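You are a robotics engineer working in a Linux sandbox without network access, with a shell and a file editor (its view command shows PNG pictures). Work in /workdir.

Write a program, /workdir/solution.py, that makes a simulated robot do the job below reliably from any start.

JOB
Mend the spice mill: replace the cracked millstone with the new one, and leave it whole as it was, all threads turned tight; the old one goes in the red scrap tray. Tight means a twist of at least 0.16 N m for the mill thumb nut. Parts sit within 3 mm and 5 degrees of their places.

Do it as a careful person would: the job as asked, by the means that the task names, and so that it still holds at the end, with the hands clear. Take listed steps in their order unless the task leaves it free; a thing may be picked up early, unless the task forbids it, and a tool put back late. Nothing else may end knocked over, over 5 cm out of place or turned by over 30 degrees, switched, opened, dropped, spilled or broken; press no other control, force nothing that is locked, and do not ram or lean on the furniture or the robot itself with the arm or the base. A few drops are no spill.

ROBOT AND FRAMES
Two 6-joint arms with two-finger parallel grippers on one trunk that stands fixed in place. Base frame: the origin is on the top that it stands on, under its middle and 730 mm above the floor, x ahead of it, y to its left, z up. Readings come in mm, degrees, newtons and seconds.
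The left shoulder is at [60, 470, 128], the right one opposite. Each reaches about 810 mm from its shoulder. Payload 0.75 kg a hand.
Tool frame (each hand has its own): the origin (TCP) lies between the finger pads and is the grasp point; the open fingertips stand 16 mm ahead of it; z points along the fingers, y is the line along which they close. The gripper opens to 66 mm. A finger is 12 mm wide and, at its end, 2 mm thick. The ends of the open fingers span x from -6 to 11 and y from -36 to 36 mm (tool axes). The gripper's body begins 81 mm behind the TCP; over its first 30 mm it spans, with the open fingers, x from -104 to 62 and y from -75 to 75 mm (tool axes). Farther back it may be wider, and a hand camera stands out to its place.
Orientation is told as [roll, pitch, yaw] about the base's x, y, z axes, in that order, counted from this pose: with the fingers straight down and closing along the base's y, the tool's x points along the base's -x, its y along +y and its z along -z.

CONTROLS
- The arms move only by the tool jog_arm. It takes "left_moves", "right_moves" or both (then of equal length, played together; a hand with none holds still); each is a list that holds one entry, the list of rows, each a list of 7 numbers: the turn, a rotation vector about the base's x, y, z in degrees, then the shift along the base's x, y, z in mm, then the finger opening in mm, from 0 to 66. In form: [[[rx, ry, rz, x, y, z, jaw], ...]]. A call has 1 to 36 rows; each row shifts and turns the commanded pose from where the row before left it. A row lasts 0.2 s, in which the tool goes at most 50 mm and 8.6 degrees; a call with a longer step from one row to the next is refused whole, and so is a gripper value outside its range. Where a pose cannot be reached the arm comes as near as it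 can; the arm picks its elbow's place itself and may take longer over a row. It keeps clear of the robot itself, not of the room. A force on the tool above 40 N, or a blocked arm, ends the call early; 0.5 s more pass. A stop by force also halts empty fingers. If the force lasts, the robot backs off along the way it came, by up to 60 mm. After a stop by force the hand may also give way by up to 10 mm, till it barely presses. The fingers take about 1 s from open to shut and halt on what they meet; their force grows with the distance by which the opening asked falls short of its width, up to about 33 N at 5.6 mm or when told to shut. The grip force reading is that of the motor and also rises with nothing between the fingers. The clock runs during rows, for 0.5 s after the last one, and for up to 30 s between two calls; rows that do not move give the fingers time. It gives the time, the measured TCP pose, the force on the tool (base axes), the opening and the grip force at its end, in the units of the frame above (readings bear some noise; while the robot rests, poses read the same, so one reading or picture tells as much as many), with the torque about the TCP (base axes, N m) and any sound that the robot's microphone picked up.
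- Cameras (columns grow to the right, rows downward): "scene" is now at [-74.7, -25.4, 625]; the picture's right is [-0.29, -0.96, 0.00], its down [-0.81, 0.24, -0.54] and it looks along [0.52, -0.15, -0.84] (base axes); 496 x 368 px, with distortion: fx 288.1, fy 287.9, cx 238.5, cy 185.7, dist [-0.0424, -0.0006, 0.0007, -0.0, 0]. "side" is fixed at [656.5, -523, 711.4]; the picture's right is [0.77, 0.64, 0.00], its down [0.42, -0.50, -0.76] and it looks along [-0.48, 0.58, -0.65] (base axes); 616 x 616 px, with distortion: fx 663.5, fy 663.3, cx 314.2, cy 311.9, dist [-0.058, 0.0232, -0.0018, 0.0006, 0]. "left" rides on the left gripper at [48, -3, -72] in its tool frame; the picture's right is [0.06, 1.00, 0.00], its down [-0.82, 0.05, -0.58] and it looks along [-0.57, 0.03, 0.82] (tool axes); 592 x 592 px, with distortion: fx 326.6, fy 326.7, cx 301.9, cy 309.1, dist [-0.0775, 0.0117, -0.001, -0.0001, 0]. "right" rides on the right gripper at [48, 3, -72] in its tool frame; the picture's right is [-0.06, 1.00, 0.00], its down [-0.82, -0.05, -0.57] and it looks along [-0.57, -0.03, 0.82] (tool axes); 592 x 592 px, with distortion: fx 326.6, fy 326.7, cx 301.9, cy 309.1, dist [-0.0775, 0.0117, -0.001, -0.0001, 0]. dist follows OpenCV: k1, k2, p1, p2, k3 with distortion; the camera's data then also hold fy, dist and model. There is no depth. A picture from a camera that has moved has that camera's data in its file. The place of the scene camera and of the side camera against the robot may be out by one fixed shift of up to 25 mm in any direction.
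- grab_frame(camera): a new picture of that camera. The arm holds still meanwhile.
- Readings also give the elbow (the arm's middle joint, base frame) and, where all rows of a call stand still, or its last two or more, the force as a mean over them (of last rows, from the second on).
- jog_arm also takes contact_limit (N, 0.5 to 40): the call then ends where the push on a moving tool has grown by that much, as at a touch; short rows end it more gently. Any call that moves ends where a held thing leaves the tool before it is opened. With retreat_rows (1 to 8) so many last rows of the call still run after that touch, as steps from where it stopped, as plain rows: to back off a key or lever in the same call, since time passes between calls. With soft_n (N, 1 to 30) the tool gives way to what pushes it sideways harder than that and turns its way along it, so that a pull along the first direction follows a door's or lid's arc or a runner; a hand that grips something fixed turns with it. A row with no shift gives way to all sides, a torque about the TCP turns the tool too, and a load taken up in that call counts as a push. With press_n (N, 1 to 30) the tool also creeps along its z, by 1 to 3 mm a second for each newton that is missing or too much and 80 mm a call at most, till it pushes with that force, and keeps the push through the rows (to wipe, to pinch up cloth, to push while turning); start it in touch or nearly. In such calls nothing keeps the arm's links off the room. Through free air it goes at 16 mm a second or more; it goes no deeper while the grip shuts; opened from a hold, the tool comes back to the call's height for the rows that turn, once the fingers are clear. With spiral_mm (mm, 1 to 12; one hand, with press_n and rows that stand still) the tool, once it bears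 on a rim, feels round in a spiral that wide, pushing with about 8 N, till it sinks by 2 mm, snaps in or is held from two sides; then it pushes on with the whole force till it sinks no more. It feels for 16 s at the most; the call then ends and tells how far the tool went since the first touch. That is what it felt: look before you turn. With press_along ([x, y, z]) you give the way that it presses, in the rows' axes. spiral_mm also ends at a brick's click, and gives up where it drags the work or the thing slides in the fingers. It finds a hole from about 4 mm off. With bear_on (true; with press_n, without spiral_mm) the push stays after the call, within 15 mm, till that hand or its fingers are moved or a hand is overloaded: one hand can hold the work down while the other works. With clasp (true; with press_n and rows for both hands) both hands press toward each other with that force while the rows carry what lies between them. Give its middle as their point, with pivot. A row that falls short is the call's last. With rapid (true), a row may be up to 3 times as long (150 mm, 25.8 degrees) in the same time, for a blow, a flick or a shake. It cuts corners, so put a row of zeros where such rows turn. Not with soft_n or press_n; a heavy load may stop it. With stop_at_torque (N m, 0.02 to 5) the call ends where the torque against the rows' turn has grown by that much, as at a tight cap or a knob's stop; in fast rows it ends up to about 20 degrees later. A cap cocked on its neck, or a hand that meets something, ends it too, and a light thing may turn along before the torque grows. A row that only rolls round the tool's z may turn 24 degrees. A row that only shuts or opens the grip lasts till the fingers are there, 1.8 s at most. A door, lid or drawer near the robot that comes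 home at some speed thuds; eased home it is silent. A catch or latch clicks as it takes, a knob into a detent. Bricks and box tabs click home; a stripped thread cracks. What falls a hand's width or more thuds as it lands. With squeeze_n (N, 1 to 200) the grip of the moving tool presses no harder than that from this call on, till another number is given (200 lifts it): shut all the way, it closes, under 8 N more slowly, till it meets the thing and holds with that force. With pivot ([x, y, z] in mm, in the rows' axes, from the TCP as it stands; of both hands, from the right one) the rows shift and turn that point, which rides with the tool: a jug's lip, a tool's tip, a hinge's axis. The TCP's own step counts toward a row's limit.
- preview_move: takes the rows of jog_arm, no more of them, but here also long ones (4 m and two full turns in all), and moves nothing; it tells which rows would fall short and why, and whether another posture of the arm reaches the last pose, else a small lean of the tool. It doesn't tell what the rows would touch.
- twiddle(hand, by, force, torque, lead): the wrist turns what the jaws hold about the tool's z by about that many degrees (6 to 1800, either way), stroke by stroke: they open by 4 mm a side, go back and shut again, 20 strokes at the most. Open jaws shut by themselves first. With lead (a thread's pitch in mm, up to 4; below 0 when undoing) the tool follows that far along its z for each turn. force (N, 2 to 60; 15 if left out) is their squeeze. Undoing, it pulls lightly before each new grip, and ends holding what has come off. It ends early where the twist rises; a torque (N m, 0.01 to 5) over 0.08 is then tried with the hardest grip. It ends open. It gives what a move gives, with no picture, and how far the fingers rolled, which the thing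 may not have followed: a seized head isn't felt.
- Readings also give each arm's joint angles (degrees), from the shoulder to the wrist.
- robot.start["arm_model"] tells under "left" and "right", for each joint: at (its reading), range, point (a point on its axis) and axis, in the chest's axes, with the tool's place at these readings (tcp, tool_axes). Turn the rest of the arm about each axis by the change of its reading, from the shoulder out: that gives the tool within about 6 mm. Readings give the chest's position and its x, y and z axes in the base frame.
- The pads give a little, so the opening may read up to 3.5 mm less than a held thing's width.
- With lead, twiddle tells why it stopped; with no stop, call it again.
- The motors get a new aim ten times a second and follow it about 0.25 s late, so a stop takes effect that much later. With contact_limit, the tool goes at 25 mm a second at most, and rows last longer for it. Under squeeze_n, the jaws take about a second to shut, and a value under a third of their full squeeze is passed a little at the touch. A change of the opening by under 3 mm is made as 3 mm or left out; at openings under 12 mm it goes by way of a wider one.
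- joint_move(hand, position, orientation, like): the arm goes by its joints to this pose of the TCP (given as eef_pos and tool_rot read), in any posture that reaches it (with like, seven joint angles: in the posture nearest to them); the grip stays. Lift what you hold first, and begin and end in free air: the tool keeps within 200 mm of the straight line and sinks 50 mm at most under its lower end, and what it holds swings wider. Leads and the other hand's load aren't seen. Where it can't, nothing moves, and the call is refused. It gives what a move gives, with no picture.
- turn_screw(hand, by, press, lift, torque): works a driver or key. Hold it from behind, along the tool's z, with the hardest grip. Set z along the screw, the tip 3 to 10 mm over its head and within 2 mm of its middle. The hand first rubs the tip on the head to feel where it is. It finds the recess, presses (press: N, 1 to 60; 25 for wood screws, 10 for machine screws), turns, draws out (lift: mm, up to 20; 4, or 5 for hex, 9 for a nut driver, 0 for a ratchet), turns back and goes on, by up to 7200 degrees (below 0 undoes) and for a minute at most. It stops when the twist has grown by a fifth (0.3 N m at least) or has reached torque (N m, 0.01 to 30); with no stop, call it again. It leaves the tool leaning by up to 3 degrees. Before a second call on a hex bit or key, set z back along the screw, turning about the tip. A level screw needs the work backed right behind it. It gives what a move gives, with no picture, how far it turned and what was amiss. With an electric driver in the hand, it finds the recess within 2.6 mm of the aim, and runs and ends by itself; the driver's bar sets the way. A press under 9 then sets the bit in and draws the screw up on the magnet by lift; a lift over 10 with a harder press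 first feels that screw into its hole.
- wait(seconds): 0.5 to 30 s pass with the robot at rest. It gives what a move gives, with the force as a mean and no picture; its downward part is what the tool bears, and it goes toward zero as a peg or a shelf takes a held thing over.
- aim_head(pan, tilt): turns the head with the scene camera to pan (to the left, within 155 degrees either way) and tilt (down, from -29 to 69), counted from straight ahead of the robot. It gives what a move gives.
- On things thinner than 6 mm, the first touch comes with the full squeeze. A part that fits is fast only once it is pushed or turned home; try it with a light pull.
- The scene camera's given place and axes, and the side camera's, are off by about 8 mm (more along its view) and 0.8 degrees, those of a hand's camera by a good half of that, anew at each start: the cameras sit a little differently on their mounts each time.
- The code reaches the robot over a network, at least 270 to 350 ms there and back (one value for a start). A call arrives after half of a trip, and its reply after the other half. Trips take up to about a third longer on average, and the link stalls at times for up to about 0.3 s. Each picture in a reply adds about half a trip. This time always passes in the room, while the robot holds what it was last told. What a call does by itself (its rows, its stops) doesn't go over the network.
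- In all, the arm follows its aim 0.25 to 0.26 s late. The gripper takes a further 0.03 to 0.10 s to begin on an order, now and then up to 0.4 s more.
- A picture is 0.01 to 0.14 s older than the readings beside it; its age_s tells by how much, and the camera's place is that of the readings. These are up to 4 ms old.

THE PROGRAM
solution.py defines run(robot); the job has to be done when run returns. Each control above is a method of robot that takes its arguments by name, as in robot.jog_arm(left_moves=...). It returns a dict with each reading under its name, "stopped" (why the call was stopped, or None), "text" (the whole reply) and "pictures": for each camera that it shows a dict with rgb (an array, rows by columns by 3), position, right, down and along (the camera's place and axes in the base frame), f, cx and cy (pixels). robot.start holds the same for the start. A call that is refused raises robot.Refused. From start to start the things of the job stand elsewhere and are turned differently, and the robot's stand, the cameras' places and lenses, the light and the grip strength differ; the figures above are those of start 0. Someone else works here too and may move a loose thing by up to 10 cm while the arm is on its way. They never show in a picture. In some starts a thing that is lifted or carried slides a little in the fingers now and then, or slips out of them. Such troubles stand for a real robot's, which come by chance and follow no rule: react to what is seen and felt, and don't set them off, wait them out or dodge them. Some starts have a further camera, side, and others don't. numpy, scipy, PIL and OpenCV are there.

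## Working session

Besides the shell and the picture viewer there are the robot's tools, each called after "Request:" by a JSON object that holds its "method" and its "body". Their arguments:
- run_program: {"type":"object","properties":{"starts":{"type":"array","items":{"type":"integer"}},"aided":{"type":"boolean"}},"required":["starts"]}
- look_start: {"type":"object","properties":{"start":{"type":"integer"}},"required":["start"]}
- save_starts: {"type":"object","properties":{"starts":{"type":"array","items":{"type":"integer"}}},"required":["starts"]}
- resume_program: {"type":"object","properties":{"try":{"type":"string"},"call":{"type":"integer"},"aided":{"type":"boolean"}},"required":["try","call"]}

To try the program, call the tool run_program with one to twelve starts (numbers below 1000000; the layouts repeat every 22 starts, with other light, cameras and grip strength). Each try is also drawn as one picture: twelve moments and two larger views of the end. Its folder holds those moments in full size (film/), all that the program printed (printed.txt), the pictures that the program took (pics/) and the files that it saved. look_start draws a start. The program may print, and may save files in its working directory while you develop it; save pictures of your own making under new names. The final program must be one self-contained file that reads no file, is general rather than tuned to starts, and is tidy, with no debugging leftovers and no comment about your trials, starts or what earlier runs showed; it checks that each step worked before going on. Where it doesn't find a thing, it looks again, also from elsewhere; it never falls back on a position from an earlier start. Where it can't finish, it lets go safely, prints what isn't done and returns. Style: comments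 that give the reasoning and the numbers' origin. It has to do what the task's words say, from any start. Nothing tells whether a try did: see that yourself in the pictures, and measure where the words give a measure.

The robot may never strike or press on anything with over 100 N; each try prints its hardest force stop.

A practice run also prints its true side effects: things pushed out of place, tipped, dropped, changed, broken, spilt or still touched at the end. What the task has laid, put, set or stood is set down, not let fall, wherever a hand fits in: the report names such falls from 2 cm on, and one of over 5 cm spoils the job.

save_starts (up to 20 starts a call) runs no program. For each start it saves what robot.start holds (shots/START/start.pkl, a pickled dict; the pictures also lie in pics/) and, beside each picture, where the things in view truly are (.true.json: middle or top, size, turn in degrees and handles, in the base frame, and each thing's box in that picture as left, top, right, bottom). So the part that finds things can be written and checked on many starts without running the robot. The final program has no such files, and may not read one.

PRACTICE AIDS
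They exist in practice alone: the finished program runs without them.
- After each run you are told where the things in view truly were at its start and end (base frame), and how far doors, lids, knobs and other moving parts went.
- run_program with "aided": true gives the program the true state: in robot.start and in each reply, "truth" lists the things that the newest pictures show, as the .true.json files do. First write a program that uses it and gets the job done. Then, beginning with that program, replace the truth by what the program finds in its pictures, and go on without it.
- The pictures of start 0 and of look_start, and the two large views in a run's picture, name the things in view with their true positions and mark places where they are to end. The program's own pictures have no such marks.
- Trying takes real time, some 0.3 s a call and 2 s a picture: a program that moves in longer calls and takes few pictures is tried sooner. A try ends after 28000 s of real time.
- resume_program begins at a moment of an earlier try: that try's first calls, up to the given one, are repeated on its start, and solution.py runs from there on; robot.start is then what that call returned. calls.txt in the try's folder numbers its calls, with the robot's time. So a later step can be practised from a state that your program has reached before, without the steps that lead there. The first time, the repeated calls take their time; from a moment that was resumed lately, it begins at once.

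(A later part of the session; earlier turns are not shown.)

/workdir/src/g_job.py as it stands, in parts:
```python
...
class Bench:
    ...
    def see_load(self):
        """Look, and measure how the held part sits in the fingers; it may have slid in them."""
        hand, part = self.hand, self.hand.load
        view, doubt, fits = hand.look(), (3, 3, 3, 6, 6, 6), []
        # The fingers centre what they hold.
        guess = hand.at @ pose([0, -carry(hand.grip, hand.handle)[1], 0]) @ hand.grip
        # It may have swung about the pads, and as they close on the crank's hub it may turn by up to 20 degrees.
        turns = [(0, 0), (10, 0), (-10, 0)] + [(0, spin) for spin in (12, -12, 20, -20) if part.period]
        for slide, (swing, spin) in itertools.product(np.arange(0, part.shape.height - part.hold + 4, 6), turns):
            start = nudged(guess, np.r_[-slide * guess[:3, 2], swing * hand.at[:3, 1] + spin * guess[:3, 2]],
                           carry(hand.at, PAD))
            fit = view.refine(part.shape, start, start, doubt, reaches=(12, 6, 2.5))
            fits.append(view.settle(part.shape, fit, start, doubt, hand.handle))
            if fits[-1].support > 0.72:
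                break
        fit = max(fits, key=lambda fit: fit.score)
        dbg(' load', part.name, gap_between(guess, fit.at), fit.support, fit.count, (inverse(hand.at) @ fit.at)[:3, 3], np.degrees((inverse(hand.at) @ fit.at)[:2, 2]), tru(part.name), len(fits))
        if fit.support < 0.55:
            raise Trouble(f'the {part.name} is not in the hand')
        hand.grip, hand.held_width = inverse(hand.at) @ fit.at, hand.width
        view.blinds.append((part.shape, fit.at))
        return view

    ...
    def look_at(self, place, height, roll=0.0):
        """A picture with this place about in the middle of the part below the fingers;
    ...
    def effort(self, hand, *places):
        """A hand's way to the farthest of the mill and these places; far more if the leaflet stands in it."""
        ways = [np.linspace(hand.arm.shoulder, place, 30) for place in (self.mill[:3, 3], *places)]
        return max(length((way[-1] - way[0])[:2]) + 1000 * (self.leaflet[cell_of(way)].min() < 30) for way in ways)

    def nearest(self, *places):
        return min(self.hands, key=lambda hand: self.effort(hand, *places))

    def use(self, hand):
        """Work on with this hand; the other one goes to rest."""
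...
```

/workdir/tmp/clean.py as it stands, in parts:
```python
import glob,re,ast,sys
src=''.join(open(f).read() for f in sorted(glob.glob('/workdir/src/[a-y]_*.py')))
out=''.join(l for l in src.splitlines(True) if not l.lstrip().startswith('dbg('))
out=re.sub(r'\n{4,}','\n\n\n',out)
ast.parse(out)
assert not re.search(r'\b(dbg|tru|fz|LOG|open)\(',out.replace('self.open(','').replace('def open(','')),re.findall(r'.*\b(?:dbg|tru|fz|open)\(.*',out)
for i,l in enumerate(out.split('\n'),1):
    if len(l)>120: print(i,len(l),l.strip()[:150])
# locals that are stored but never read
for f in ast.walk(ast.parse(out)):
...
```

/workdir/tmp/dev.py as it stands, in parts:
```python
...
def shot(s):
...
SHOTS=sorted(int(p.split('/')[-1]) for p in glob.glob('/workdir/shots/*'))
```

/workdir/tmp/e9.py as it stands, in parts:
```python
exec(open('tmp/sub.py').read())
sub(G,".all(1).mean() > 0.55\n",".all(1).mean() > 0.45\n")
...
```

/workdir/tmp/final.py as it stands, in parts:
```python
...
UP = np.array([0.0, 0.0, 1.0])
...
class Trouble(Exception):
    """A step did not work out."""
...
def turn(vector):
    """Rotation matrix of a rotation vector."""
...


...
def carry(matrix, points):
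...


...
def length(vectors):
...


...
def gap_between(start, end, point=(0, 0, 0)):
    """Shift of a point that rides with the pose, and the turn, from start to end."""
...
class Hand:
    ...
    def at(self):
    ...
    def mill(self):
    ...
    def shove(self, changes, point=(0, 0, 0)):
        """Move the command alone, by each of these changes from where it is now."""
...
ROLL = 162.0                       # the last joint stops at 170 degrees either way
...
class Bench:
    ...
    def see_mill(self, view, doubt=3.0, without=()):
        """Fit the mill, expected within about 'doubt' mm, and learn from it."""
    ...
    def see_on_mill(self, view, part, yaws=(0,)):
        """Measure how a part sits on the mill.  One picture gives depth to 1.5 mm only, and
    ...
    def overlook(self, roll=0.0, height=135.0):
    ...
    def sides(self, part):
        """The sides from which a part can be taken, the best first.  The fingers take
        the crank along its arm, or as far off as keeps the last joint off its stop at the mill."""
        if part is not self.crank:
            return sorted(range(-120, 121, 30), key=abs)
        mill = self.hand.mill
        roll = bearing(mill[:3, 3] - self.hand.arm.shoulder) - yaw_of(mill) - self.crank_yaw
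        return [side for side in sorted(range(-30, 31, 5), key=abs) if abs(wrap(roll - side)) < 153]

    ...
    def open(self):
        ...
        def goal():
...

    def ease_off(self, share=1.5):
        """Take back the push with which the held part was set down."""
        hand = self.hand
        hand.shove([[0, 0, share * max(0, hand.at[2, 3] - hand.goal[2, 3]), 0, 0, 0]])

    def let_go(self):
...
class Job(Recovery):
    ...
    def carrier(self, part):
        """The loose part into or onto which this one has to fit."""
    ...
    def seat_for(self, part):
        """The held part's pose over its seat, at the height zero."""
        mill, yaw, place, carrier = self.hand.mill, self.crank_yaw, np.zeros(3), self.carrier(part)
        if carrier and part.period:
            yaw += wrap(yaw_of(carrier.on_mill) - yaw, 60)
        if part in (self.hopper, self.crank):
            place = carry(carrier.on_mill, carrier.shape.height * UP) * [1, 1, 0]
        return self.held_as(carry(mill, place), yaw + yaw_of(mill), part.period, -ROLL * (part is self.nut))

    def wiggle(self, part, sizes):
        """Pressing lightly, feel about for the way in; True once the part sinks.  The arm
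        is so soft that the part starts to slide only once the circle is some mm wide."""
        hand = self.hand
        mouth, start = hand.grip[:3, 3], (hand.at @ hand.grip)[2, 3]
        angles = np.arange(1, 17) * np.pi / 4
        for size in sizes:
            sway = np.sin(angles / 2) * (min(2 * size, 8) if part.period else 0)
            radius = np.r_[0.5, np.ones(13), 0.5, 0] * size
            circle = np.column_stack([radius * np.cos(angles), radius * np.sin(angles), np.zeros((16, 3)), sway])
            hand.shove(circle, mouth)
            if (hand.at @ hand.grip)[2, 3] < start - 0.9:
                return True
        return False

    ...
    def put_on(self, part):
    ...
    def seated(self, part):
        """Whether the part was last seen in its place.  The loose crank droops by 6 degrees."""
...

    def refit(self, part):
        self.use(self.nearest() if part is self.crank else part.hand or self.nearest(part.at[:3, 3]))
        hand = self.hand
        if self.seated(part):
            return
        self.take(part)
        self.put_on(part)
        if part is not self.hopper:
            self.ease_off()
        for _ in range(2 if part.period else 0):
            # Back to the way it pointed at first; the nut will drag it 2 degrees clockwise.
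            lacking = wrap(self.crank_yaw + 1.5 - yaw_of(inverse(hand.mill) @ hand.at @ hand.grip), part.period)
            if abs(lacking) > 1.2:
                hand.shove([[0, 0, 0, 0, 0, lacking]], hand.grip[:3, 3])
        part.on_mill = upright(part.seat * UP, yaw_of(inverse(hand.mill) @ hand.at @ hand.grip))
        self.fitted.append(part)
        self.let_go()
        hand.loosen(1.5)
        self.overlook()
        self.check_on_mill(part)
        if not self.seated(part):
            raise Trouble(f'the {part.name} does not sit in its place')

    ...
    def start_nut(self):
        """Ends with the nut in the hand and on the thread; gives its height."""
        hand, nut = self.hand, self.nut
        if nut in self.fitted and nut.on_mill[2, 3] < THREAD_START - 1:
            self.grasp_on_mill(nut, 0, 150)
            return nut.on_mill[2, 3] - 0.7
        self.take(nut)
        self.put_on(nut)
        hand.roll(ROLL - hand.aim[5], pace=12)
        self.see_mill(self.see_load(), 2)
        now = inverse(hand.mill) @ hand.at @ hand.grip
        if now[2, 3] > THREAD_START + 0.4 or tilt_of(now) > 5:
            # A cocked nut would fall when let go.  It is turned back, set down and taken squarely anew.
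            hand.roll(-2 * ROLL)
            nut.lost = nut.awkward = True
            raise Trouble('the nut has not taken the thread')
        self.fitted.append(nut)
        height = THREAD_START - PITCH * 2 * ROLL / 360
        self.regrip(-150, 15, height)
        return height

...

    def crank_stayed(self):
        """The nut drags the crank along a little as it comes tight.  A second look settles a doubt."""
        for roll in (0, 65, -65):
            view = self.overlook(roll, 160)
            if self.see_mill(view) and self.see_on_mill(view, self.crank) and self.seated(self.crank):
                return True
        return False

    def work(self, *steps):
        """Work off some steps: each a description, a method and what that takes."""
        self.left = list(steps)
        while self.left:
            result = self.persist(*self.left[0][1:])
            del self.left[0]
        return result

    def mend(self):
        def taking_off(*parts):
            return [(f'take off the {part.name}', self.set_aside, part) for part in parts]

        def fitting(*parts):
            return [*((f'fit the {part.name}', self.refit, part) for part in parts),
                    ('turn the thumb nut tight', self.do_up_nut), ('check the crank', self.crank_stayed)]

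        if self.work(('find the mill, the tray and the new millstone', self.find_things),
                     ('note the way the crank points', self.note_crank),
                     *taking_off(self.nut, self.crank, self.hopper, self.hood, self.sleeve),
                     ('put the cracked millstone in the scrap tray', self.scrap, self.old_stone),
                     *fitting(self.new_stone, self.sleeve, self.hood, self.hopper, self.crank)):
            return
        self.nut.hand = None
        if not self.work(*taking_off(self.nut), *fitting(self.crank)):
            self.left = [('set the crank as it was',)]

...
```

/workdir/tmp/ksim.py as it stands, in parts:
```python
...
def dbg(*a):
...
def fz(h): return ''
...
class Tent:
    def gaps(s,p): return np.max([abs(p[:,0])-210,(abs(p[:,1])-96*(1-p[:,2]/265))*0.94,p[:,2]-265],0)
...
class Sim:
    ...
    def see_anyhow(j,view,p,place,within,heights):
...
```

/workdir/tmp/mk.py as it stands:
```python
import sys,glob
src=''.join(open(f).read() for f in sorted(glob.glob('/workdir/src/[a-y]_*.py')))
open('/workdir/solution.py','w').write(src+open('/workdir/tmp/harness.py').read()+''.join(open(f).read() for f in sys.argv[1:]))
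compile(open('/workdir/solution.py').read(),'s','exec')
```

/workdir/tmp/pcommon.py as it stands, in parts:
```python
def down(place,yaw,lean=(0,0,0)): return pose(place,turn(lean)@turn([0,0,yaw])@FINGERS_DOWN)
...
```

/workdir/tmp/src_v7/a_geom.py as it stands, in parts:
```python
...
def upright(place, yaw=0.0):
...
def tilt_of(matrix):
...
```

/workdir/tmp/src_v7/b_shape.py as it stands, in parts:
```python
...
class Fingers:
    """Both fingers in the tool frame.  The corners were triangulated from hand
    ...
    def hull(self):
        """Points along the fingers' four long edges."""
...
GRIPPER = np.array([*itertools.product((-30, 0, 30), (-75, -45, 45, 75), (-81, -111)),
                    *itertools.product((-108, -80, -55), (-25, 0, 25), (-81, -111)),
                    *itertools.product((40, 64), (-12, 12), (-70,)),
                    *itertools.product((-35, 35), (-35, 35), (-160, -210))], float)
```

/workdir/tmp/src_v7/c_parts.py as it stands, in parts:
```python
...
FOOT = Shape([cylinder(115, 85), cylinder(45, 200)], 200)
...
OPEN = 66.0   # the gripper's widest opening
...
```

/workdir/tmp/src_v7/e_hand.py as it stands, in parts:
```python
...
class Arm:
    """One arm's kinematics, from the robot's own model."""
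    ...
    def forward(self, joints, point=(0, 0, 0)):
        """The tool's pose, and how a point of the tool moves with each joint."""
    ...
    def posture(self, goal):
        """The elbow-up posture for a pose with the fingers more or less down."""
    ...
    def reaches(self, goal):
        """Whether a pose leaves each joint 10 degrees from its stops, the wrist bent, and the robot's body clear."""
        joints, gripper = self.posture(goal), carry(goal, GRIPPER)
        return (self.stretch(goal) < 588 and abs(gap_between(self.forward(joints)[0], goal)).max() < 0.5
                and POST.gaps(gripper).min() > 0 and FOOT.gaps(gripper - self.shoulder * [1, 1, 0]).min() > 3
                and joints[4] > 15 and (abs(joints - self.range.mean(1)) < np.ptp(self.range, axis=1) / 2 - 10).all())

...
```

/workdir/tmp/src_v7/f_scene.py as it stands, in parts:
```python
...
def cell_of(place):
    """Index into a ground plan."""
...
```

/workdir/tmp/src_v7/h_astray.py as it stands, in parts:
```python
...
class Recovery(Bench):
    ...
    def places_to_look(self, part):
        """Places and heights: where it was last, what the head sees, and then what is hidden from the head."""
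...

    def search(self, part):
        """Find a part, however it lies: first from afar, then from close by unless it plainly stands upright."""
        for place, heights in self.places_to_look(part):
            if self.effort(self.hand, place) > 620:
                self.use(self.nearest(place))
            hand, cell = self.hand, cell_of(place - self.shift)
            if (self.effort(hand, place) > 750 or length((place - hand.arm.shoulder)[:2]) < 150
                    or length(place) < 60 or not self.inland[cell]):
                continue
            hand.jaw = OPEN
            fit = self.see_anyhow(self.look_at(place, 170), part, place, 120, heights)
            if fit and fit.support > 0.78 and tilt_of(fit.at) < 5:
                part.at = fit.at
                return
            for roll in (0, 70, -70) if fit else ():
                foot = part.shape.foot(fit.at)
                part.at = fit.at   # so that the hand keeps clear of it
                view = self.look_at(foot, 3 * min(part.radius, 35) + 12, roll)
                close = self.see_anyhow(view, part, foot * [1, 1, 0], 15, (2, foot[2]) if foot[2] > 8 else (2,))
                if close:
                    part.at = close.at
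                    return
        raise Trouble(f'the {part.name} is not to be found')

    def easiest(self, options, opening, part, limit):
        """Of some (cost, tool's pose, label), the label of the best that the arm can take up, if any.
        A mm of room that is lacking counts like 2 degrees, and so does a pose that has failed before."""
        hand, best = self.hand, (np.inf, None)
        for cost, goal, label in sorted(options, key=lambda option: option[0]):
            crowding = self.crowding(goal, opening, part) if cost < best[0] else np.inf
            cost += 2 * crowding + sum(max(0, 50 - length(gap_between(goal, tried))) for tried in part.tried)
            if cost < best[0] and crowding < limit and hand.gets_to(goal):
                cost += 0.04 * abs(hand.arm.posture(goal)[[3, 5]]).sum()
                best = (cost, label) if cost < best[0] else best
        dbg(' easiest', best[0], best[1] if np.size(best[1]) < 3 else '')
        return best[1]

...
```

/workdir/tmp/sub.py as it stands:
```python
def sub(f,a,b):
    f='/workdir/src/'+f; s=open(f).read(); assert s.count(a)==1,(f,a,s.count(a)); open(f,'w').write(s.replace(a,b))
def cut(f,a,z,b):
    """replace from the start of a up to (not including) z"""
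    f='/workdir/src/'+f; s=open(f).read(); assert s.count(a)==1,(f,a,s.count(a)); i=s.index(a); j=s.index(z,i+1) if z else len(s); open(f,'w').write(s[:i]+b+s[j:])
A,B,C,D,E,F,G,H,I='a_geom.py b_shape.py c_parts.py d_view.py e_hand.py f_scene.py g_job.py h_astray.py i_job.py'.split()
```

```bash
cd /workdir; python3 - <<'EOF'
exec(open('tmp/sub.py').read())
sub(G,"""        # It may have swung about the pads, and as they close on the crank's hub it may turn by up to 20 degrees.
        turns = [(0, 0), (10, 0), (-10, 0)] + [(0, spin) for spin in (12, -12, 20, -20) if part.period]
""","""        # It may have swung about the pads, or turned about its own axis.
        turns = [(0, 0), (10, 0), (-10, 0)] + [(0, spin) for spin in (12, -12) if part.period]
""")
sub(G,'''        """The sides from which a part can be taken, the best first.  The fingers take
        the crank along its arm, or as far off as keeps the last joint off its stop at the mill."""
''','''        """The sides from which a part can be taken, the best first.  The crank's hub holds still in
        the fingers only along its arm or 30 degrees off it, where it has flats; in between it would
        turn.  The side also has to keep the last joint off its stop at the mill."""
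''')
sub(G,"for side in sorted(range(-30, 31, 5), key=abs) if","for side in (0, -5, 5, -30, 30) if")
sub(G,'''    def ease_off(self, share=1.5):
        """Take back the push with which the held part was set down."""
        hand = self.hand
        hand.shove([[0, 0, share * max(0, hand.at[2, 3] - hand.goal[2, 3]), 0, 0, 0]])
''','''    def press(self):
        """Bear down on the held part with about 8 N.  A joint that has turned back on
        the way down may have taken the push away; a shove of 2 mm adds some 3 N."""
        for _ in range(6):
            if self.hand.force[2] < 7:
                self.hand.shove([[0, 0, -2, 0, 0, 0]])
                dbg(' press', 0, gap_between(self.hand.goal, self.hand.at), fz(self.hand), self.hand.hang)

    def ease_off(self):
        """Take back the push with which the held part was set down, and half as much again for the slack."""
        hand = self.hand
        hand.shove([[0, 0, 1.5 * max(0, hand.at[2, 3] - hand.goal[2, 3]), 0, 0, 0]])
''')
sub(I,"""        angles = np.arange(1, 17) * np.pi / 4
        for size in sizes:
""","""        angles = np.arange(1, 17) * np.pi / 4
        self.press()
        for size in sizes:
""")
sub(I,"""        self.put_on(nut)
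        hand.roll(ROLL - hand.aim[5], pace=12)
""","""        self.put_on(nut)
        self.press()   # without a push it rides up off the thread's start
        hand.roll(ROLL - hand.aim[5], pace=12)
""")
sub(I,"""            place = carry(carrier.on_mill, carrier.shape.height * UP) * [1, 1, 0]
""","""            # The carrier's top cannot be farther from the spindle's axis than its play allows.
            place = carry(carrier.on_mill, carrier.shape.height * UP) * [1, 1, 0]
            place /= max(1, length(place) / (1.5 if part is self.crank else 3))
""")
cut(I,"    def crank_stayed(self):","    def work(","")
sub(I,"""    def refit(self, part):
""",'''    def seen_seated(self, part):
        """Look afresh whether a part sits in its place; looks from the sides settle a doubt."""
        for roll in (0, 65, -65):
            view = self.overlook(roll, 160)
            if self.see_mill(view) and self.see_on_mill(view, part) and self.seated(part):
                return True
        return False

    def refit(self, part):
''')
sub(I,"""        if not self.seated(part):
            raise Trouble(f'the {part.name} does not sit in its place')""","""        if not (self.seated(part) or self.seen_seated(part)):
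            raise Trouble(f'the {part.name} does not sit in its place')""")
sub(I,"""                    ('turn the thumb nut tight', self.do_up_nut), ('check the crank', self.crank_stayed)]
""","""                    ('turn the thumb nut tight', self.do_up_nut), ('check the crank', self.seen_seated, self.crank)]
""")
sub(I,"""        self.nut.hand = None
""","""        # The nut has dragged the crank too far round as it came tight, so both are fitted anew.
        self.nut.hand = None
""")
EOF
grep -n "ease_off(" src/*.py; python3 tmp/mk.py; python3 tmp/names.py; python3 tmp/clean.py tmp/final.py; cd tmp; (timeout 560 python3 ksim.py plain 0:10 2>&1 | tail -12) & (timeout 560 python3 ksim.py all 10:20 2>&1 | tail -12 | cut -c1-260); wait
```

```text
src/g_job.py:511:    def ease_off(self):
src/g_job.py:532:            self.ease_off()
src/h_astray.py:169:        self.ease_off()
src/i_job.py:213:            self.ease_off()
undefined set()
attrs set()
unused set()
unused edges {'eye'}
unused edges {'eye'}
unused edges {'eye'}
2136 lines
0 L0 ok 1389s   
1 L1 ok 1382s   
2 L2 ok 1421s   
3 L3 ok 1527s {'hand/table': (-2, 121)}  
4 L4 ok 1413s   
5 L5 ok 1407s   
6 L6 ok 1425s   
7 L7 ok 1385s   
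8 L8 ok 1428s   
9 L9 ok 1425s   
10 L10 ok 1697s  ['slip sleeve [ 35. -59.] 91 @470', 'slip sleeve [ 168. -326.] 91 @508', 'move sleeve [ -6. -73.] @567'] ['held thing left tool x2', 'drive sleeve has moved']
11 L11 ok 1435s  ['move sleeve [-203.  189.] @456'] ['drive sleeve has moved']
12 L12 ok 1425s  ['move sleeve [147. -31.] @451'] ['drive sleeve has moved']
13 L13 ok 1775s {'fingers/board': (-3, 157)} ['slip  crank [ 233. -263.] 90 @125', 'slip l hood [222. -93.] 90 @272', 'move lstone [ 158. -171.] @508', 'slip sleeve [260. -80.] 0 @616'] ['held thing left tool x2', 'new millstone has moved', 'held thing left to
14 L14 ok 1607s  ['slip l hood [ 200. -172.] 90 @538', 'move l hood [ 324. -271.] @603'] ['held thing left tool', 'mill hood has moved']
15 L15 ok 1802s  ['move lstone [  78. -155.] @377', 'slip mb nut [254. -77.] 0 @752', 'slip mb nut [ 241. -160.] 90 @830'] ['new millstone has moved', 'held thing left tool x2']
16 L16 ok 2101s  ['slip sleeve [270. 100.] 91 @289', 'slip l hood [-23. 246.] 0 @626', 'slip hopper [ 18. 135.] 180 @723'] ['held thing left tool x3']
17 L17 ok 1771s  ['slip l hood [ 93. 116.] 0 @240', 'move l hood [110. 119.] @254', 'slip sleeve [ 171. -275.] 91 @347', 'slip sleeve [ 253. -314.] 91 @384'] ['held thing left tool', 'mill hood has moved', 'held thing left tool x2']
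18 L18 ok 1717s  ['slip  crank [ 256. -304.] 90 @650', 'move  crank [ 245. -396.] @772'] ['held thing left tool', 'mill crank has moved', 'mill crank is not where it was left']
19 L19 FAIL 840s {'SHORT body': (0, 409)} ['move lstone [  85. -312.] @383'] ['new millstone has moved', 'arm does not reach there x7', 'Giving up.', 'arm does not reach there x3', 'Not done: fit new millstone; fit drive sleeve; fit mill hood']
```

```bash
cd /workdir/tmp; (python3 ksim.py all 19 -v > k19.txt 2>&1 &  python3 ksim.py plain 3 -v > k3.txt 2>&1; wait); grep -vE " rise| lower| centre" k19.txt | sed 's/  */ /g' | awk '/TROUBLE/{f=1} f' | head -50 | cut -c1-170; echo ------; grep -vE " rise| lower| centre" k3.txt | sed 's/  */ /g' | grep -n -E "^\[(9[0-9]|1[0-6][0-9]) " | head -40 | cut -c1-170; grep -n "hand/\|SHORT\|def collide" ksim.py | head
```

```text
[389 721] TROUBLE the new millstone has moved 
[395 728] SEATED? new millstone False [0. 0. 0.] 0.0 30.0
[398 733] sim: not seen new millstone [-46.69 -73.61 -3. ] (True, 294)
[398 733] handy new millstone 0.0 1 20
[398 733] easiest 34.3 -120
[398 733] PICK UP new millstone [ 98.24 -13.8 147.08 -15.13 62.5 146.12]
[409 753] sim short [ 98.24 -14.5 146.73 -14.99 63.51 145.81] -0.1 [ 83.85 -310.44 43.83]
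Trouble: the arm does not reach there
[409 753] TROUBLE the arm does not reach there 
[411 755] sim short [ 98.24 -16.39 145.62 -14.8 65.45 145.38] -1.3 [ 83.51 -307.02 54.17]
[413 758] sim short [ 98.71 -17.1 145.55 -14.47 67.27 145.19] -2.0 [ 82.55 -311.66 57.89]
[413 758] SHORT [-3.39 -3.12 33.73 -0.01 0.02 0. ]
[415 761] sim short [ 98.56 -16.13 146.04 -14.67 65.82 145.46] -5.1 [ 82.99 -311.25 52.41]
[415 761] SHORT [-3.39 -3.12 35.03 -0.01 0.02 0. ]
[417 763] sim short [ 98.56 -15.94 146.15 -14.7 65.53 145.54] -5.1 [ 82.99 -311.25 51.3 ]
[417 763] SHORT [-3.39 -3.12 36.32 -0.01 0.02 0. ]
Trouble: the arm does not reach there
[417 763] TROUBLE the arm does not reach there 
[418 765] sim short [ 98.37 -14.94 146.59 -14.9 64.1 145.77] -4.7 [ 83.49 -310.79 45.99]
[420 768] sim short [ 98.8 -17.1 145.6 -14.47 67.24 145.29] -2.3 [ 82.31 -311.87 57.67]
[420 768] SHORT [-3.07 -2.82 34.03 -0.01 0.05 0.01]
[422 770] sim short [ 98.66 -16.12 146.1 -14.66 65.78 145.58] -5.3 [ 82.71 -311.5 52.16]
[422 770] SHORT [-3.07 -2.82 35.32 -0.01 0.05 0.01]
[424 773] sim short [ 98.67 -15.94 146.21 -14.7 65.49 145.66] -5.3 [ 82.71 -311.5 51.06]
[424 773] SHORT [-3.07 -2.82 36.61 -0.01 0.05 0.01]
Trouble: the arm does not reach there
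[424 773] TROUBLE the arm does not reach there 
[425 774] sim short [ 98.5 -14.94 146.66 -14.9 64.05 145.91] -4.9 [ 83.16 -311.09 45.7 ]
[427 777] sim short [ 98.88 -17.1 145.65 -14.47 67.21 145.39] -2.5 [ 82.1 -312.07 57.49]
[427 777] SHORT [-2.78 -2.55 34.28 -0.02 0.07 0.01]
[429 780] sim short [ 98.76 -16.12 146.16 -14.66 65.74 145.69] -5.5 [ 82.46 -311.73 51.94]
[429 780] SHORT [-2.78 -2.55 35.57 -0.02 0.07 0.01]
[431 783] sim short [ 98.76 -15.94 146.27 -14.7 65.46 145.77] -5.5 [ 82.46 -311.73 50.84]
[431 783] SHORT [-2.78 -2.55 36.85 -0.02 0.07 0.01]
Trouble: the arm does not reach there
[431 783] TROUBLE the arm does not reach there 
[432 784] sim short [ 98.61 -14.93 146.73 -14.89 64.01 146.04] -5.2 [ 82.87 -311.36 45.45]
[434 787] sim short [ 98.96 -17.11 145.7 -14.46 67.18 145.47] -2.6 [ 81.91 -312.24 57.33]
[434 787] SHORT [-2.51 -2.31 34.5 -0.02 0.09 0.01]
[436 790] sim short [ 98.85 -16.13 146.21 -14.66 65.71 145.79] -5.7 [ 82.24 -311.94 51.76]
[436 790] SHORT [-2.51 -2.31 35.78 -0.02 0.09 0.01]
[438 792] sim short [ 98.85 -15.94 146.32 -14.69 65.43 145.87] -5.7 [ 82.24 -311.94 50.66]
[438 792] SHORT [-2.51 -2.31 37.06 -0.02 0.09 0.01]
Trouble: the arm does not reach there
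[438 792] TROUBLE the arm does not reach there 
[439 793] sim short [ 98.71 -14.93 146.78 -14.89 63.98 146.16] -5.4 [ 82.6 -311.6 45.24]
[441 796] sim short [ 99.02 -17.11 145.73 -14.46 67.16 145.55] -2.8 [ 81.74 -312.4 57.19]
[441 796] SHORT [-2.27 -2.09 34.68 -0.03 0.11 0.01]
[443 799] sim short [ 98.93 -16.13 146.26 -14.65 65.69 145.88] -5.9 [ 82.03 -312.13 51.6 ]
[443 799] SHORT [-2.27 -2.09 35.96 -0.03 0.11 0.01]
------
7:[102 227] pull 
8:[113 250] SET DOWN mill thumb nut [ 18.38 157.02 0. ]
9:[123 262] touched 0.7 
10:[132 280] spot left [-45. 265. 0.] 70.0 1359.5
11:[132 280] TAKE OFF mill crank 0
12:[158 328] SET DOWN mill crank [-12.77 270.89 0. ]
13:[168 340] touched 0.7 
93:        if min(F[:,2].min(),B[:,2].min())<-1.5: s.note('hand/table',min(F[:,2].min(),B[:,2].min()))
114:                text='out of reach'; s.note('SHORT '+('body' if s.selfgap(h,T)<0 else 'joint')); dbg(' sim short',q,s.selfgap(h,T),T[:3,3]); break
```

```bash
cd /workdir; python3 - <<'EOF'
exec(open('tmp/sub.py').read())
sub(E,"FOOT.gaps(gripper - self.shoulder * [1, 1, 0]).min() > 3","FOOT.gaps(gripper - self.shoulder * [1, 1, 0]).min() > 8")
EOF
python3 tmp/mk.py; cd tmp; sed -n 60,125p ksim.py | cut -c1-220; (timeout 560 python3 ksim.py all 19,20,21,22,23,24,25,26,27,28 2>&1 | tail -12 | cut -c1-230) & (timeout 560 python3 ksim.py move 100:112 2>&1 | tail -12 | cut -c1-230); wait
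```

```text
        if length((at-s.mill)[:2,3])<7 and tilt_of(at)<8 and p.seat-9<at[2,3]<172:
            s.at[p]=upright(s.mill[:3,3]+(s.nut if p is s.j.nut and s.threaded else THREAD_START if p is s.j.nut else p.seat)*UP,yaw_of(at)); s.on+=[p]*(p not in s.on); return
        up=at[2,:3]; opts=[UP]+[p.shape.laid(np.zeros(3),t,0,sp)[2,:3] if p is s.j.crank else np.r_[np.sin(np.radians(t))*heading(bearing(up))[:2],np.cos(np.radians(t))] for t,sp in p.rests]
        u=max(opts,key=lambda o:o@up); w=at[:3,:3]@u; ang=np.degrees(np.arccos(np.clip(w[2],-1,1))); ax=np.cross(w,UP)
        if ang>22: s.note('toppled '+p.name,-ang)
        at=nudged(at,np.r_[0,0,0,ax/(length(ax)+1e-9)*ang],p.shape.foot(at)); s.at[p]=raised(at,s.floor(p,at))
    def free_place(s,p,near,spread,lying):
        for k in range(400):
            t,sp=p.rests[s.rng.integers(len(p.rests))] if lying and p.rests else (0,0)
            place=near*[1,1,0]+np.r_[s.rng.normal(0,spread+k/3,2),0]; at=p.shape.laid(place,t,s.rng.uniform(0,360),sp); at=raised(at,s.floor(p,at)); P=carry(at,pts(p.shape))
            obs=[(b,q) for n,b,q in s.things([p]) if n!='board']+[(POST,np.eye(4))]+[(FOOT,pose((60,y,0))) for y in(-470,470)]
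            if s.lay['top'][cell_of(place)] and all(b.gaps(carry(inverse(q),P)).min()>2 for b,q in obs) and BASE.gaps(carry(inverse(s.mill),[place]))[0]>0: return at
    def reply(s,stopped=None,text=''):
        o=dict(stopped=stopped,text=text,clock=s.clock,pictures={})
        if s.clock>4200: raise Overtime()
        for h,a in s.arms.items():
            T=s.act[h]; q=s.qa[h]*a.sense
            o.update({h+'_eef_pos':T[:3,3].tolist(),h+'_tool_rot':Rotation.from_matrix(T[:3,:3]@FINGERS_DOWN).as_euler('xyz',degrees=True).tolist(),h+'_joint angles':[*q[:2],0,*q[2:]],h+'_width':s.w[h],h+'_wrist_force':[
        return o
    def selfgap(s,h,T):
        P=carry(T,np.vstack([Fingers(s.w[h]).hull(),SLIM])); return min(RPOST.gaps(P).min(),*(RFOOT.gaps(P-[60,y,0]).min() for y in(-470,470)))
    def clash(s,h,T,q):
        p=s.held[h] and s.held[h][0]; F=carry(T,Fingers(s.w[h]).hull()); B=carry(T,SLIM); a=s.arms[h]
        wrist=carry(T,[0,0,-200]); out=heading(q[0]); elbow=a.shoulder+305*(np.sin(np.radians(q[1]+11.3))*out+np.cos(np.radians(q[1]+11.3))*UP); A=np.linspace(elbow,wrist,8)
        L=carry(s.at[p],pts(p.shape)[::4]) if p else None
        for n,b,at in s.things([p]):
            if length((at-T)[:2,3])>260 and n!='leaflet': continue
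            inv=inverse(at); g=b.gaps(carry(inv,np.vstack([F,B])))
            if g[:len(F)].min()<-1.5 and b.solid(carry(inv,F)).any(): s.note('fingers/'+n,g[:len(F)].min())
            if g[len(F):].min()<2: s.note('body/'+n,g[len(F):].min())
            if n=='leaflet' and b.gaps(carry(inv,A)).min()<35: s.note('arm/leaflet',b.gaps(carry(inv,A)).min()-35)
            if p and length((s.at[p]-s.mill)[:2,3])>8 and b.solid(carry(inv,L)).sum()>2 and not(n=='board' and s.at[p][2,3]>3): s.note(p.name+'/'+n,b.gaps(carry(inv,L)).min())
        if p and RPOST.gaps(L).min()<0: s.note(p.name+'/post',RPOST.gaps(L).min())
        if min(F[:,2].min(),B[:,2].min())<-1.5: s.note('hand/table',min(F[:,2].min(),B[:,2].min()))
    def place(s,h):
        a=s.arms[h]; T=s.cmd[h]; T=raised(T,-length((T[:3,3]-a.shoulder)[:2])**2/20000); s.force[h]=0
        if s.held[h]:
            p,g=s.held[h]
            if p is s.j.nut and s.threaded: s.force[h]=float(np.clip(3*(s.nut-(T@g)[2,3]),-16,0)); s.at[p]=upright(s.mill[:3,3]+s.nut*UP)
            else:
                pen=s.floor(p,T@g); s.force[h]=-2
                if pen>0 and not s.fresh: T=raised(T,pen); s.force[h]=3*pen
                s.at[p]=T@g
                if s.at[p][2,3]>p.shape.height+SPINDLE_TOP or length((s.at[p]-s.mill)[:2,3])>8: s.on=[x for x in s.on if x is not p]
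                s.fresh=s.fresh and pen>-1
        s.act[h]=T
    def jog_arm(s,left_moves=None,right_moves=None,**k):
        h='left' if left_moves else 'right'; rows=(left_moves or right_moves)[0]; a=s.arms[h]; s.n+=1; s.clock+=0.95+0.2*len(rows); text=''; stopped=None
        assert len(rows)<=36
        for i,r in enumerate(rows):
            assert length(np.array(r[3:6]))<=50 and length(np.array(r[:3]))<=24.01
            T=pose(s.cmd[h][:3,3]+r[3:6],turn(r[:3])@s.cmd[h][:3,:3]); q=a.solve(T,s.q[h])
            big=length(np.array(r[3:6]))>5 or length(np.array(r[:3]))>2 or i==len(rows)-1
            if (q<a.range[:,0]).any() or (q>a.range[:,1]).any() or abs(gap_between(a.forward(q)[0],T)).max()>2 or big and s.selfgap(h,T)<0:
                text='out of reach'; s.note('SHORT '+('body' if s.selfgap(h,T)<0 else 'joint')); dbg(' sim short',q,s.selfgap(h,T),T[:3,3]); break
            roll=q[5]-s.q[h][5]; s.cmd[h],s.q[h]=T,q; p=s.held[h] and s.held[h][0]
            if p is s.j.nut and p and length((s.at[p]-s.mill)[:2,3])<5:
                if not s.threaded and roll>1 and s.at[p][2,3]<THREAD_START+1: s.threaded=True; s.nut=THREAD_START
                if s.threaded:
                    s.nut-=roll*PITCH/360; s.tw[h]=-0.01*max(0,p.seat-s.nut)*360/PITCH
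                    if s.nut>THREAD_START: s.threaded=False; s.held[h]=p,inverse(s.act[h])@upright(s.mill[:3,3]+THREAD_START*UP); s.fresh=True
            if big:
                s.place(h); s.clash(h,s.act[h],q)
                if p and s.mode in('slip','all') and s.slips<3 and not(p is s.j.nut and s.threaded) and s.force[h]<0 and s.floor(p,s.at[p])<-12 and s.rng.random()<length(np.array(r[3:6]))/5000:
                    s.slips+=1; s.held[h]=None; at=s.at[p]; s.w[h]=0
                    if length((at-s.mill)[:2,3])<7 and at[2,3]<172: s.settle(p,at)
19 L19 FAIL 840s {'SHORT body': (0, 409)} ['move lstone [  85. -312.] @383'] ['new millstone has moved', 'arm does not reach there x7', 'Giving up.', 'arm does not reach there x3', 'Not done: fit new millstone; fit drive sleeve; f
20 L0 ok 1506s  ['slip sleeve [ -30. -148.] 0 @281', 'move sleeve [  -7. -186.] @294'] ['held thing left tool', 'drive sleeve has moved']
21 L1 ok 1671s  ['slip sleeve [151.  36.] 0 @283', 'move hopper [238. 194.] @628', 'slip mb nut [ 85. -35.] 0 @767'] ['held thing left tool', 'mill hopper has moved', 'held thing left tool']
22 L2 ok 1460s  ['move hopper [301. 138.] @603'] ['mill hopper has moved']
23 L3 ok 1469s {'new millstone/board': (-8, 421)} ['move lstone [ 183. -238.] @392'] ['new millstone has moved']
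24 L4 ok 1681s  ['slip sleeve [371. 304.] 91 @472'] ['held thing left tool']
25 L5 ok 1400s  ['move hopper [ 299. -287.] @579'] ['mill hopper has moved']
26 L6 ok 1439s  ['move  crank [ -59. -286.] @646'] ['mill crank has moved']
27 L7 ok 1421s   
28 L8 ok 1770s {'SHORT joint': (0, 355)} ['slip l hood [243. -15.] 90 @230'] ['held thing left tool']
100 L0 ok 1430s  ['move lstone [  21. -240.] @376'] ['new millstone has moved']
101 L1 ok 1444s  ['move lstone [113. 320.] @383'] ['new millstone has moved']
102 L2 ok 1445s  ['move lstone [ 260. -203.] @380'] ['new millstone has moved']
103 L3 ok 1434s  ['move l hood [ 283. -317.] @523'] ['mill hood has moved']
104 L4 ok 1409s   
105 L5 ok 1432s  ['move  crank [ -25. -157.] @647'] ['mill crank has moved']
106 L6 ok 1443s  ['move hopper [ 65. -99.] @590'] ['mill hopper has moved']
107 L7 ok 1431s   
108 L8 ok 1445s {'mill hood/board': (-8, 559)} ['move l hood [197. 156.] @527'] ['mill hood has moved']
109 L9 ok 1445s  ['move sleeve [ 15. 115.] @461'] ['drive sleeve has moved']
110 L10 ok 1413s  ['move hopper [ 224. -129.] @582'] ['mill hopper has moved']
111 L11 ok 1463s {'new millstone/board': (-8, 411)} ['move lstone [ -73. -243.] @382'] ['new millstone has moved']
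```

```bash
cd /workdir/tmp; grep -n "RFOOT=\|SLIM=\|RPOST=" ksim.py | cut -c1-400; cat > t13.py <<'EOF'
from dev import *
st,_=shot(SHOTS[0]); a=Arm(st,'right')
for q in ([98.24,-13.8,147.08,-15.13,62.5,146.12],[98.24,-14.5,146.73,-14.99,63.51,145.81],[98.56,-16.13,146.04,-14.67,65.82,145.46]):
    T=a.forward(np.array(q))[0]; s=a.shoulder*[1,1,0]
    print(T[:3,3],'body',FOOT.gaps(carry(T,GRIPPER)-s).min(),'fingers',FOOT.gaps(carry(T,Fingers(46).hull())-s).min(),FOOT.gaps(carry(T,Fingers(66).hull())-s).min())
EOF
python3 t13.py
```

```text
20:RPOST=Shape([cylinder(46,92),(cylinder(20,640),pose(rotation=POST_AXIS))],640); RFOOT=Shape([cylinder(118,88),cylinder(40,200)],200)
21:SLIM=np.array([*itertools.product((-24,0,18),(-75,-50,-25,25,50,75),(-81,-111)),*itertools.product((-111,-85,-55),(-22,0,22),(-89,-114)),(66,0,-72),(66,0,-83),*itertools.product((-20,20),(-20,20),(-160,-210))],float)
[  83.66 -310.41   40.07] body 31.188288120072116 fingers 0.9915669161365059 -1.3038600523958905
[  83.65 -310.4    43.91] body 35.03042519701957 fingers 3.0380127712127774 -1.2961962988290594
[  82.81 -311.22   52.49] body 36.720309470754046 fingers 5.565866543704601 -2.081361058545795
```

```bash
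cd /workdir; python3 - <<'EOF'
exec(open('tmp/sub.py').read())
sub(E,"FOOT.gaps(gripper - self.shoulder * [1, 1, 0]).min() > 8","FOOT.gaps(gripper - self.shoulder * [1, 1, 0]).min() > 3")
sub(E,"joints, gripper = self.posture(goal), carry(goal, GRIPPER)","joints, gripper = self.posture(goal), carry(goal, np.vstack([GRIPPER, Fingers(OPEN).hull()]))")
EOF
python3 tmp/mk.py; cd tmp; (timeout 570 python3 ksim.py all 19,29,30,31,32,33,34,35,36,37,38 2>&1 | tail -12 | cut -c1-230) & (timeout 570 python3 ksim.py move 112:126 2>&1 | tail -14 | cut -c1-230); wait
```

```text
19 L19 ok 1570s  ['move lstone [  85. -312.] @383'] ['new millstone has moved', 'new millstone lies awkwardly']
29 L9 ok 1646s {'fingers/mill hood': (-4, 318)} ['slip sleeve [343. 119.] 91 @289', 'move sleeve [-38. 100.] @540'] ['held thing left tool', 'drive sleeve has moved']
30 L10 ok 1464s  ['move hopper [ 305. -231.] @617'] ['mill hopper has moved']
31 L11 ok 1555s  ['slip sleeve [ 229. -292.] 0 @281', 'move lstone [  35. -164.] @414', 'slip lstone [  95. -122.] 0 @450'] ['held thing left tool', 'new millstone has moved', 'held thing left tool']
32 L12 ok 1548s  ['slip  crank [116. -93.] 0 @122', 'move hopper [ -76. -242.] @641'] ['held thing left tool', 'mill hopper has moved']
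33 L13 ok 1530s {'body/mill hopper': (-1, 726)} ['move sleeve [  97. -312.] @440', 'slip  crank [ 243. -134.] 0 @663', 'slip  crank [ 270. -131.] 0 @698'] ['drive sleeve has moved', 'held thing left tool x2']
34 L14 ok 1665s {'fingers/drive sleeve': (-6, 270)} ['slip hopper [ 253. -150.] 90 @186', 'slip l hood [159.   3.] 0 @269', 'slip lstone [ 106. -202.] 0 @423', 'move mb nut [ 81. 190.] @805'] ['held thing left tool x3', 'mill thum
35 L15 ok 1576s  ['slip l hood [196. 283.] 0 @237', 'move l hood [257. 354.] @250', 'slip hopper [178. 119.] 0 @664'] ['held thing left tool', 'mill hood has moved', 'held thing left tool']
36 L16 ok 1807s  ['slip mb nut [ 255. -183.] 180 @84', 'move lstone [ 159. -310.] @470', 'slip hopper [236. -70.] 0 @721', 'slip mb nut [ 231. -138.] 0 @861'] ['held thing left tool', 'new millstone has moved', 'held thing left to
37 L17 ok 1506s  ['slip hopper [   6. -146.] 0 @624'] ['held thing left tool']
38 L18 ok 1400s  ['move lstone [ 161. -330.] @379'] ['new millstone has moved']
112 L12 ok 1438s  ['move sleeve [315. 187.] @453'] ['drive sleeve has moved']
113 L13 ok 1419s {'hand/table': (-2, 116)} ['move hopper [214.  -2.] @611'] ['mill hopper has moved']
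114 L14 ok 1448s  ['move l hood [ 251. -196.] @526'] ['mill hood has moved']
115 L15 ok 1449s {'fingers/mill crank': (-9, 666)} ['move  crank [ 196. -325.] @657'] ['mill crank has moved']
116 L16 ok 1452s  ['move lstone [ 140. -310.] @376'] ['new millstone has moved']
117 L17 ok 1461s {'new millstone/board': (-8, 412)} ['move lstone [179. 202.] @383'] ['new millstone has moved']
118 L18 ok 1423s  ['move lstone [  98. -289.] @377'] ['new millstone has moved']
119 L19 FAIL 2176s {'SHORT joint': (0, 708)} ['move  crank [-12. 358.] @658'] ['mill crank has moved', 'mill crank lies awkwardly', 'arm does not reach there x6', 'Giving up.', 'Not done: fit mill crank; turn thumb nut tight; chec
120 L0 ok 1402s  ['move sleeve [ 187. -434.] @447'] ['drive sleeve has moved']
121 L1 ok 1418s   
122 L2 ok 1446s   
123 L3 ok 1433s   
124 L4 ok 1414s  ['move mb nut [184. 114.] @689'] ['mill thumb nut has moved']
```

```bash
cd /workdir/tmp; (python3 ksim.py move 119 -v > k119.txt 2>&1 &  python3 ksim.py move 115 -v > k115.txt 2>&1; wait); grep -vE " rise| lower| centre" k119.txt | sed 's/  */ /g' | awk '/TROUBLE/{f=1} f' | head -44 | cut -c1-170; echo ------; grep -vE " rise| lower| centre" k115.txt | sed 's/  */ /g' | grep -E "^\[6[5-9][0-9] " | head -30 | cut -c1-170
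```

```text
[664 1122] TROUBLE the mill crank has moved 
[670 1129] SEATED? mill crank False [0. 0. 0.] 0.0 0.0
[672 1133] sim: not seen mill crank [ 2.25 77.72 -3. ] (True, 172)
[672 1133] handy mill crank 0.0 1 0
[672 1133] easiest inf None
Trouble: the mill crank lies awkwardly
[672 1133] TROUBLE the mill crank lies awkwardly 
[681 1150] strays [array([-42.18, 374.47, 0. ]), array([ 37.82, 189.47, 0. ])]
[708 1291] sim short [-117.95 -41.14 135.3 0.04 85.87 -181.48] 60.6 [ -8.35 340.48 171.51]
[708 1291] SHORT [-91.45 169.36 -0.48 -0.1 0.01 111.07]
[710 1298] sim short [-114.52 -41.18 135.51 0.04 85.7 -178.15] 59.6 [ -0.42 336.85 170.52]
[710 1298] SHORT [-86.27 166.99 0.57 -0.1 0. 106.84]
[712 1304] sim short [-113.8 -41.16 135.71 0.04 85.49 -176.2 ] 58.5 [ 1.29 336.09 169.46]
[712 1304] SHORT [-85.65 166.73 1.63 -0.1 -0. 106.34]
Trouble: the arm does not reach there
[712 1304] TROUBLE the arm does not reach there 
[722 1321] strays [array([-42.18, 374.47, 0. ]), array([ 37.82, 189.47, 0. ])]
[749 1462] sim short [-118.08 -41.26 135.35 0.01 85.86 -181.57] 60.6 [ -8.67 340.92 171.55]
[749 1462] SHORT [-91.13 168.92 -0.52 -0. 0. 111.12]
[751 1469] sim short [-114.67 -41.23 135.53 0.01 85.67 -178.25] 59.6 [ -0.84 337.05 170.55]
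[751 1469] SHORT [-85.85 166.81 0.53 -0.01 0. 106.89]
[753 1476] sim short [-113.93 -41.22 135.73 0.01 85.45 -176.28] 58.5 [ 0.87 336.28 169.5 ]
[753 1476] SHORT [-85.23 166.55 1.59 -0.01 0. 106.39]
Trouble: the arm does not reach there
[753 1476] TROUBLE the arm does not reach there 
[763 1493] strays [array([-42.18, 374.47, 0. ]), array([ 37.82, 189.47, 0. ])]
[790 1634] sim short [-118.08 -41.26 135.35 0.01 85.86 -181.57] 60.6 [ -8.67 340.92 171.55]
[790 1634] SHORT [-91.13 168.92 -0.52 -0. 0. 111.12]
[792 1640] sim short [-114.67 -41.23 135.53 0.01 85.67 -178.25] 59.6 [ -0.84 337.05 170.55]
[792 1640] SHORT [-85.85 166.81 0.53 -0.01 0. 106.89]
[794 1647] sim short [-113.93 -41.22 135.73 0.01 85.45 -176.28] 58.5 [ 0.87 336.28 169.5 ]
[794 1647] SHORT [-85.23 166.55 1.59 -0.01 0. 106.39]
Trouble: the arm does not reach there
[794 1647] TROUBLE the arm does not reach there 
[804 1664] strays [array([-42.18, 374.47, 0. ]), array([ 37.82, 189.47, 0. ])]
[831 1805] sim short [-118.08 -41.26 135.35 0.01 85.86 -181.57] 60.6 [ -8.67 340.92 171.55]
[831 1805] SHORT [-91.13 168.92 -0.52 -0. 0. 111.12]
[833 1812] sim short [-114.67 -41.23 135.53 0.01 85.67 -178.25] 59.6 [ -0.84 337.05 170.55]
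[833 1812] SHORT [-85.85 166.81 0.53 -0.01 0. 106.89]
[835 1818] sim short [-113.93 -41.22 135.73 0.01 85.45 -176.28] 58.5 [ 0.87 336.28 169.5 ]
[835 1818] SHORT [-85.23 166.55 1.59 -0.01 0. 106.39]
Trouble: the arm does not reach there
[835 1818] TROUBLE the arm does not reach there 
[845 1835] strays [array([-42.18, 374.47, 0. ]), array([ 37.82, 189.47, 0. ])]
------
[650 1088] SEATED? mill hopper True [0. 0. 0.] 0.0 -0.0
[652 1096] USE right
[654 1103] SEATED? mill crank False [0. 0. 0.] 0.0 0.0
[657 1110] handy mill crank 0.0 0 0
[657 1110] easiest 0.0 0
[657 1110] SIM move crank [ 196. -325.] @657
[657 1110] PICK UP mill crank [ 49.29 -2.04 136.68 0.01 45.41 -0.05]
[663 1119] sim: not seen mill crank [-33.25 -51.68 -0. ] (True, 114)
[663 1119] TROUBLE the mill crank has moved 
[669 1126] SEATED? mill crank False [0. 0. 0.] 0.0 0.0
[671 1129] sim: not seen mill crank [-33.25 -51.68 -3. ] (True, 158)
[671 1129] handy mill crank 0.0 1 0
[671 1129] easiest 1.7 0
[671 1129] PICK UP mill crank [ 47.26 -12.84 148.5 -0.04 44.37 -42.75]
[688 1153] PUT ON mill crank
[695 1168] change [-0. -0. -0. 0. -0. -0.]
```

```bash
cd /workdir; python3 - <<'EOF'
exec(open('tmp/sub.py').read())
cut(H,"    def search(self, part):","    def easiest(",'''    def search_round(self, part, place, heights):
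        """Look for a part near a place: first from afar, then from close by unless it plainly stands upright."""
        hand = self.hand
        hand.jaw = OPEN
        # The hand cannot look from closer to its shoulder than 170 mm; the picture takes in 120 mm all round.
        away = (place - hand.arm.shoulder) * [1, 1, 0]
        place = place + away * max(0, 170 / length(away) - 1)
        fit = self.see_anyhow(self.look_at(place, 170), part, place, 120, heights)
        if fit and fit.support > 0.78 and tilt_of(fit.at) < 5:
            return fit
        for roll in (0, 70, -70) if fit else ():
            foot = part.shape.foot(fit.at)
            part.at = fit.at   # so that the hand keeps clear of it
            view = self.look_at(foot, 3 * min(part.radius, 35) + 12, roll)
            close = self.see_anyhow(view, part, foot * [1, 1, 0], 15, (2, foot[2]) if foot[2] > 8 else (2,))
            if close:
                return close
        return None

    def search(self, part):
        """Find a part, however it lies."""
        for place, heights in self.places_to_look(part):
            if self.effort(self.hand, place) > 620:
                self.use(self.nearest(place))
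            if (self.effort(self.hand, place) > 750 or length((place - self.hand.arm.shoulder)[:2]) < 100
                    or length(place) < 60 or not self.inland[cell_of(place - self.shift)]):
                continue
            with contextlib.suppress(OutOfReach):
                fit = self.search_round(part, place, heights)
                if fit:
                    part.at = fit.at
                    return
        raise Trouble(f'the {part.name} is not to be found')

''')
EOF
python3 tmp/mk.py; python3 tmp/names.py; cd tmp; (timeout 570 python3 ksim.py move 119,125,126,127,128,129,130,131,132,133,134 2>&1 | tail -12 | cut -c1-250) & (timeout 570 python3 ksim.py all 39:49 2>&1 | tail -14 | cut -c1-230); wait
```

```text
undefined set()
attrs set()
unused set()
119 L19 ok 1578s  ['move  crank [-12. 358.] @658'] ['mill crank has moved', 'mill crank lies awkwardly']
125 L5 ok 1421s  ['move lstone [  79. -285.] @377'] ['new millstone has moved']
126 L6 ok 1444s  ['move l hood [298. 174.] @526'] ['mill hood has moved']
127 L7 ok 1443s  ['move  crank [ 153. -278.] @644'] ['mill crank has moved']
128 L8 ok 1452s  ['move  crank [ 218. -273.] @657'] ['mill crank has moved']
129 L9 ok 1541s  ['move lstone [177. 359.] @381'] ['new millstone has moved', 'new millstone lies awkwardly']
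130 L10 ok 1437s   
131 L11 ok 1479s {'new millstone/board': (-8, 415)} ['move lstone [ 116. -283.] @386'] ['new millstone has moved']
132 L12 ok 1472s  ['move sleeve [ 328. -229.] @453'] ['drive sleeve has moved']
133 L13 ok 1427s  ['move lstone [260. -10.] @393'] ['new millstone has moved']
134 L14 ok 1461s  ['move sleeve [ 364. -367.] @452'] ['drive sleeve has moved']
39 L19 ok 1948s {'fingers/mill hood': (-9, 571)} ['slip l hood [ 30. 240.] 137 @543', 'slip l hood [250. 418.] 90 @637', 'move l hood [246. 467.] @757'] ['held thing left tool x2', 'mill hood has moved']
40 L0 ok 1484s  ['slip lstone [149.  48.] 0 @347', 'move  crank [-112. -238.] @671'] ['held thing left tool', 'mill crank has moved']
41 L1 ok 1752s {'fingers/mill hood': (-12, 607)} ['slip lstone [  55. -198.] 0 @345', 'move sleeve [  1. 173.] @477', 'slip l hood [289. 145.] 180 @577'] ['held thing left tool', 'drive sleeve has moved', 'held thing left tool']
42 L2 ok 1818s {'SHORT joint': (0, 573), 'fingers/mill hood': (-11, 592), 'fingers/drive sleeve': (-6, 827)} ['slip l hood [ 189. -130.] 180 @548', 'slip l hood [121. -89.] 0 @703', 'slip hopper [159.  46.] 0 @825'] ['held thing l
43 L3 ok 1430s   
44 L4 ok 1422s   
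45 L5 ok 1729s {'fingers/new millstone': (-2, 355)} ['slip  crank [ -78. -263.] 90 @125', 'slip sleeve [  74. -122.] 91 @325', 'slip sleeve [ 81. -88.] 0 @361', 'move l hood [ 213. -401.] @630'] ['held thing left tool x3', 'mill h
46 L6 ok 1456s  ['move sleeve [384. 163.] @450'] ['drive sleeve has moved']
47 L7 ok 1707s  ['slip l hood [274. 290.] 90 @235', 'slip sleeve [ -42. -339.] 91 @514'] ['held thing left tool x2']
48 L8 ok 1838s  ['slip mb nut [   3. -152.] 180 @80', 'slip sleeve [227. 257.] 91 @380', 'slip lstone [146. 171.] 0 @529', 'move l hood [275. 228.] @688'] ['held thing left tool x3', 'mill hood has moved']
```

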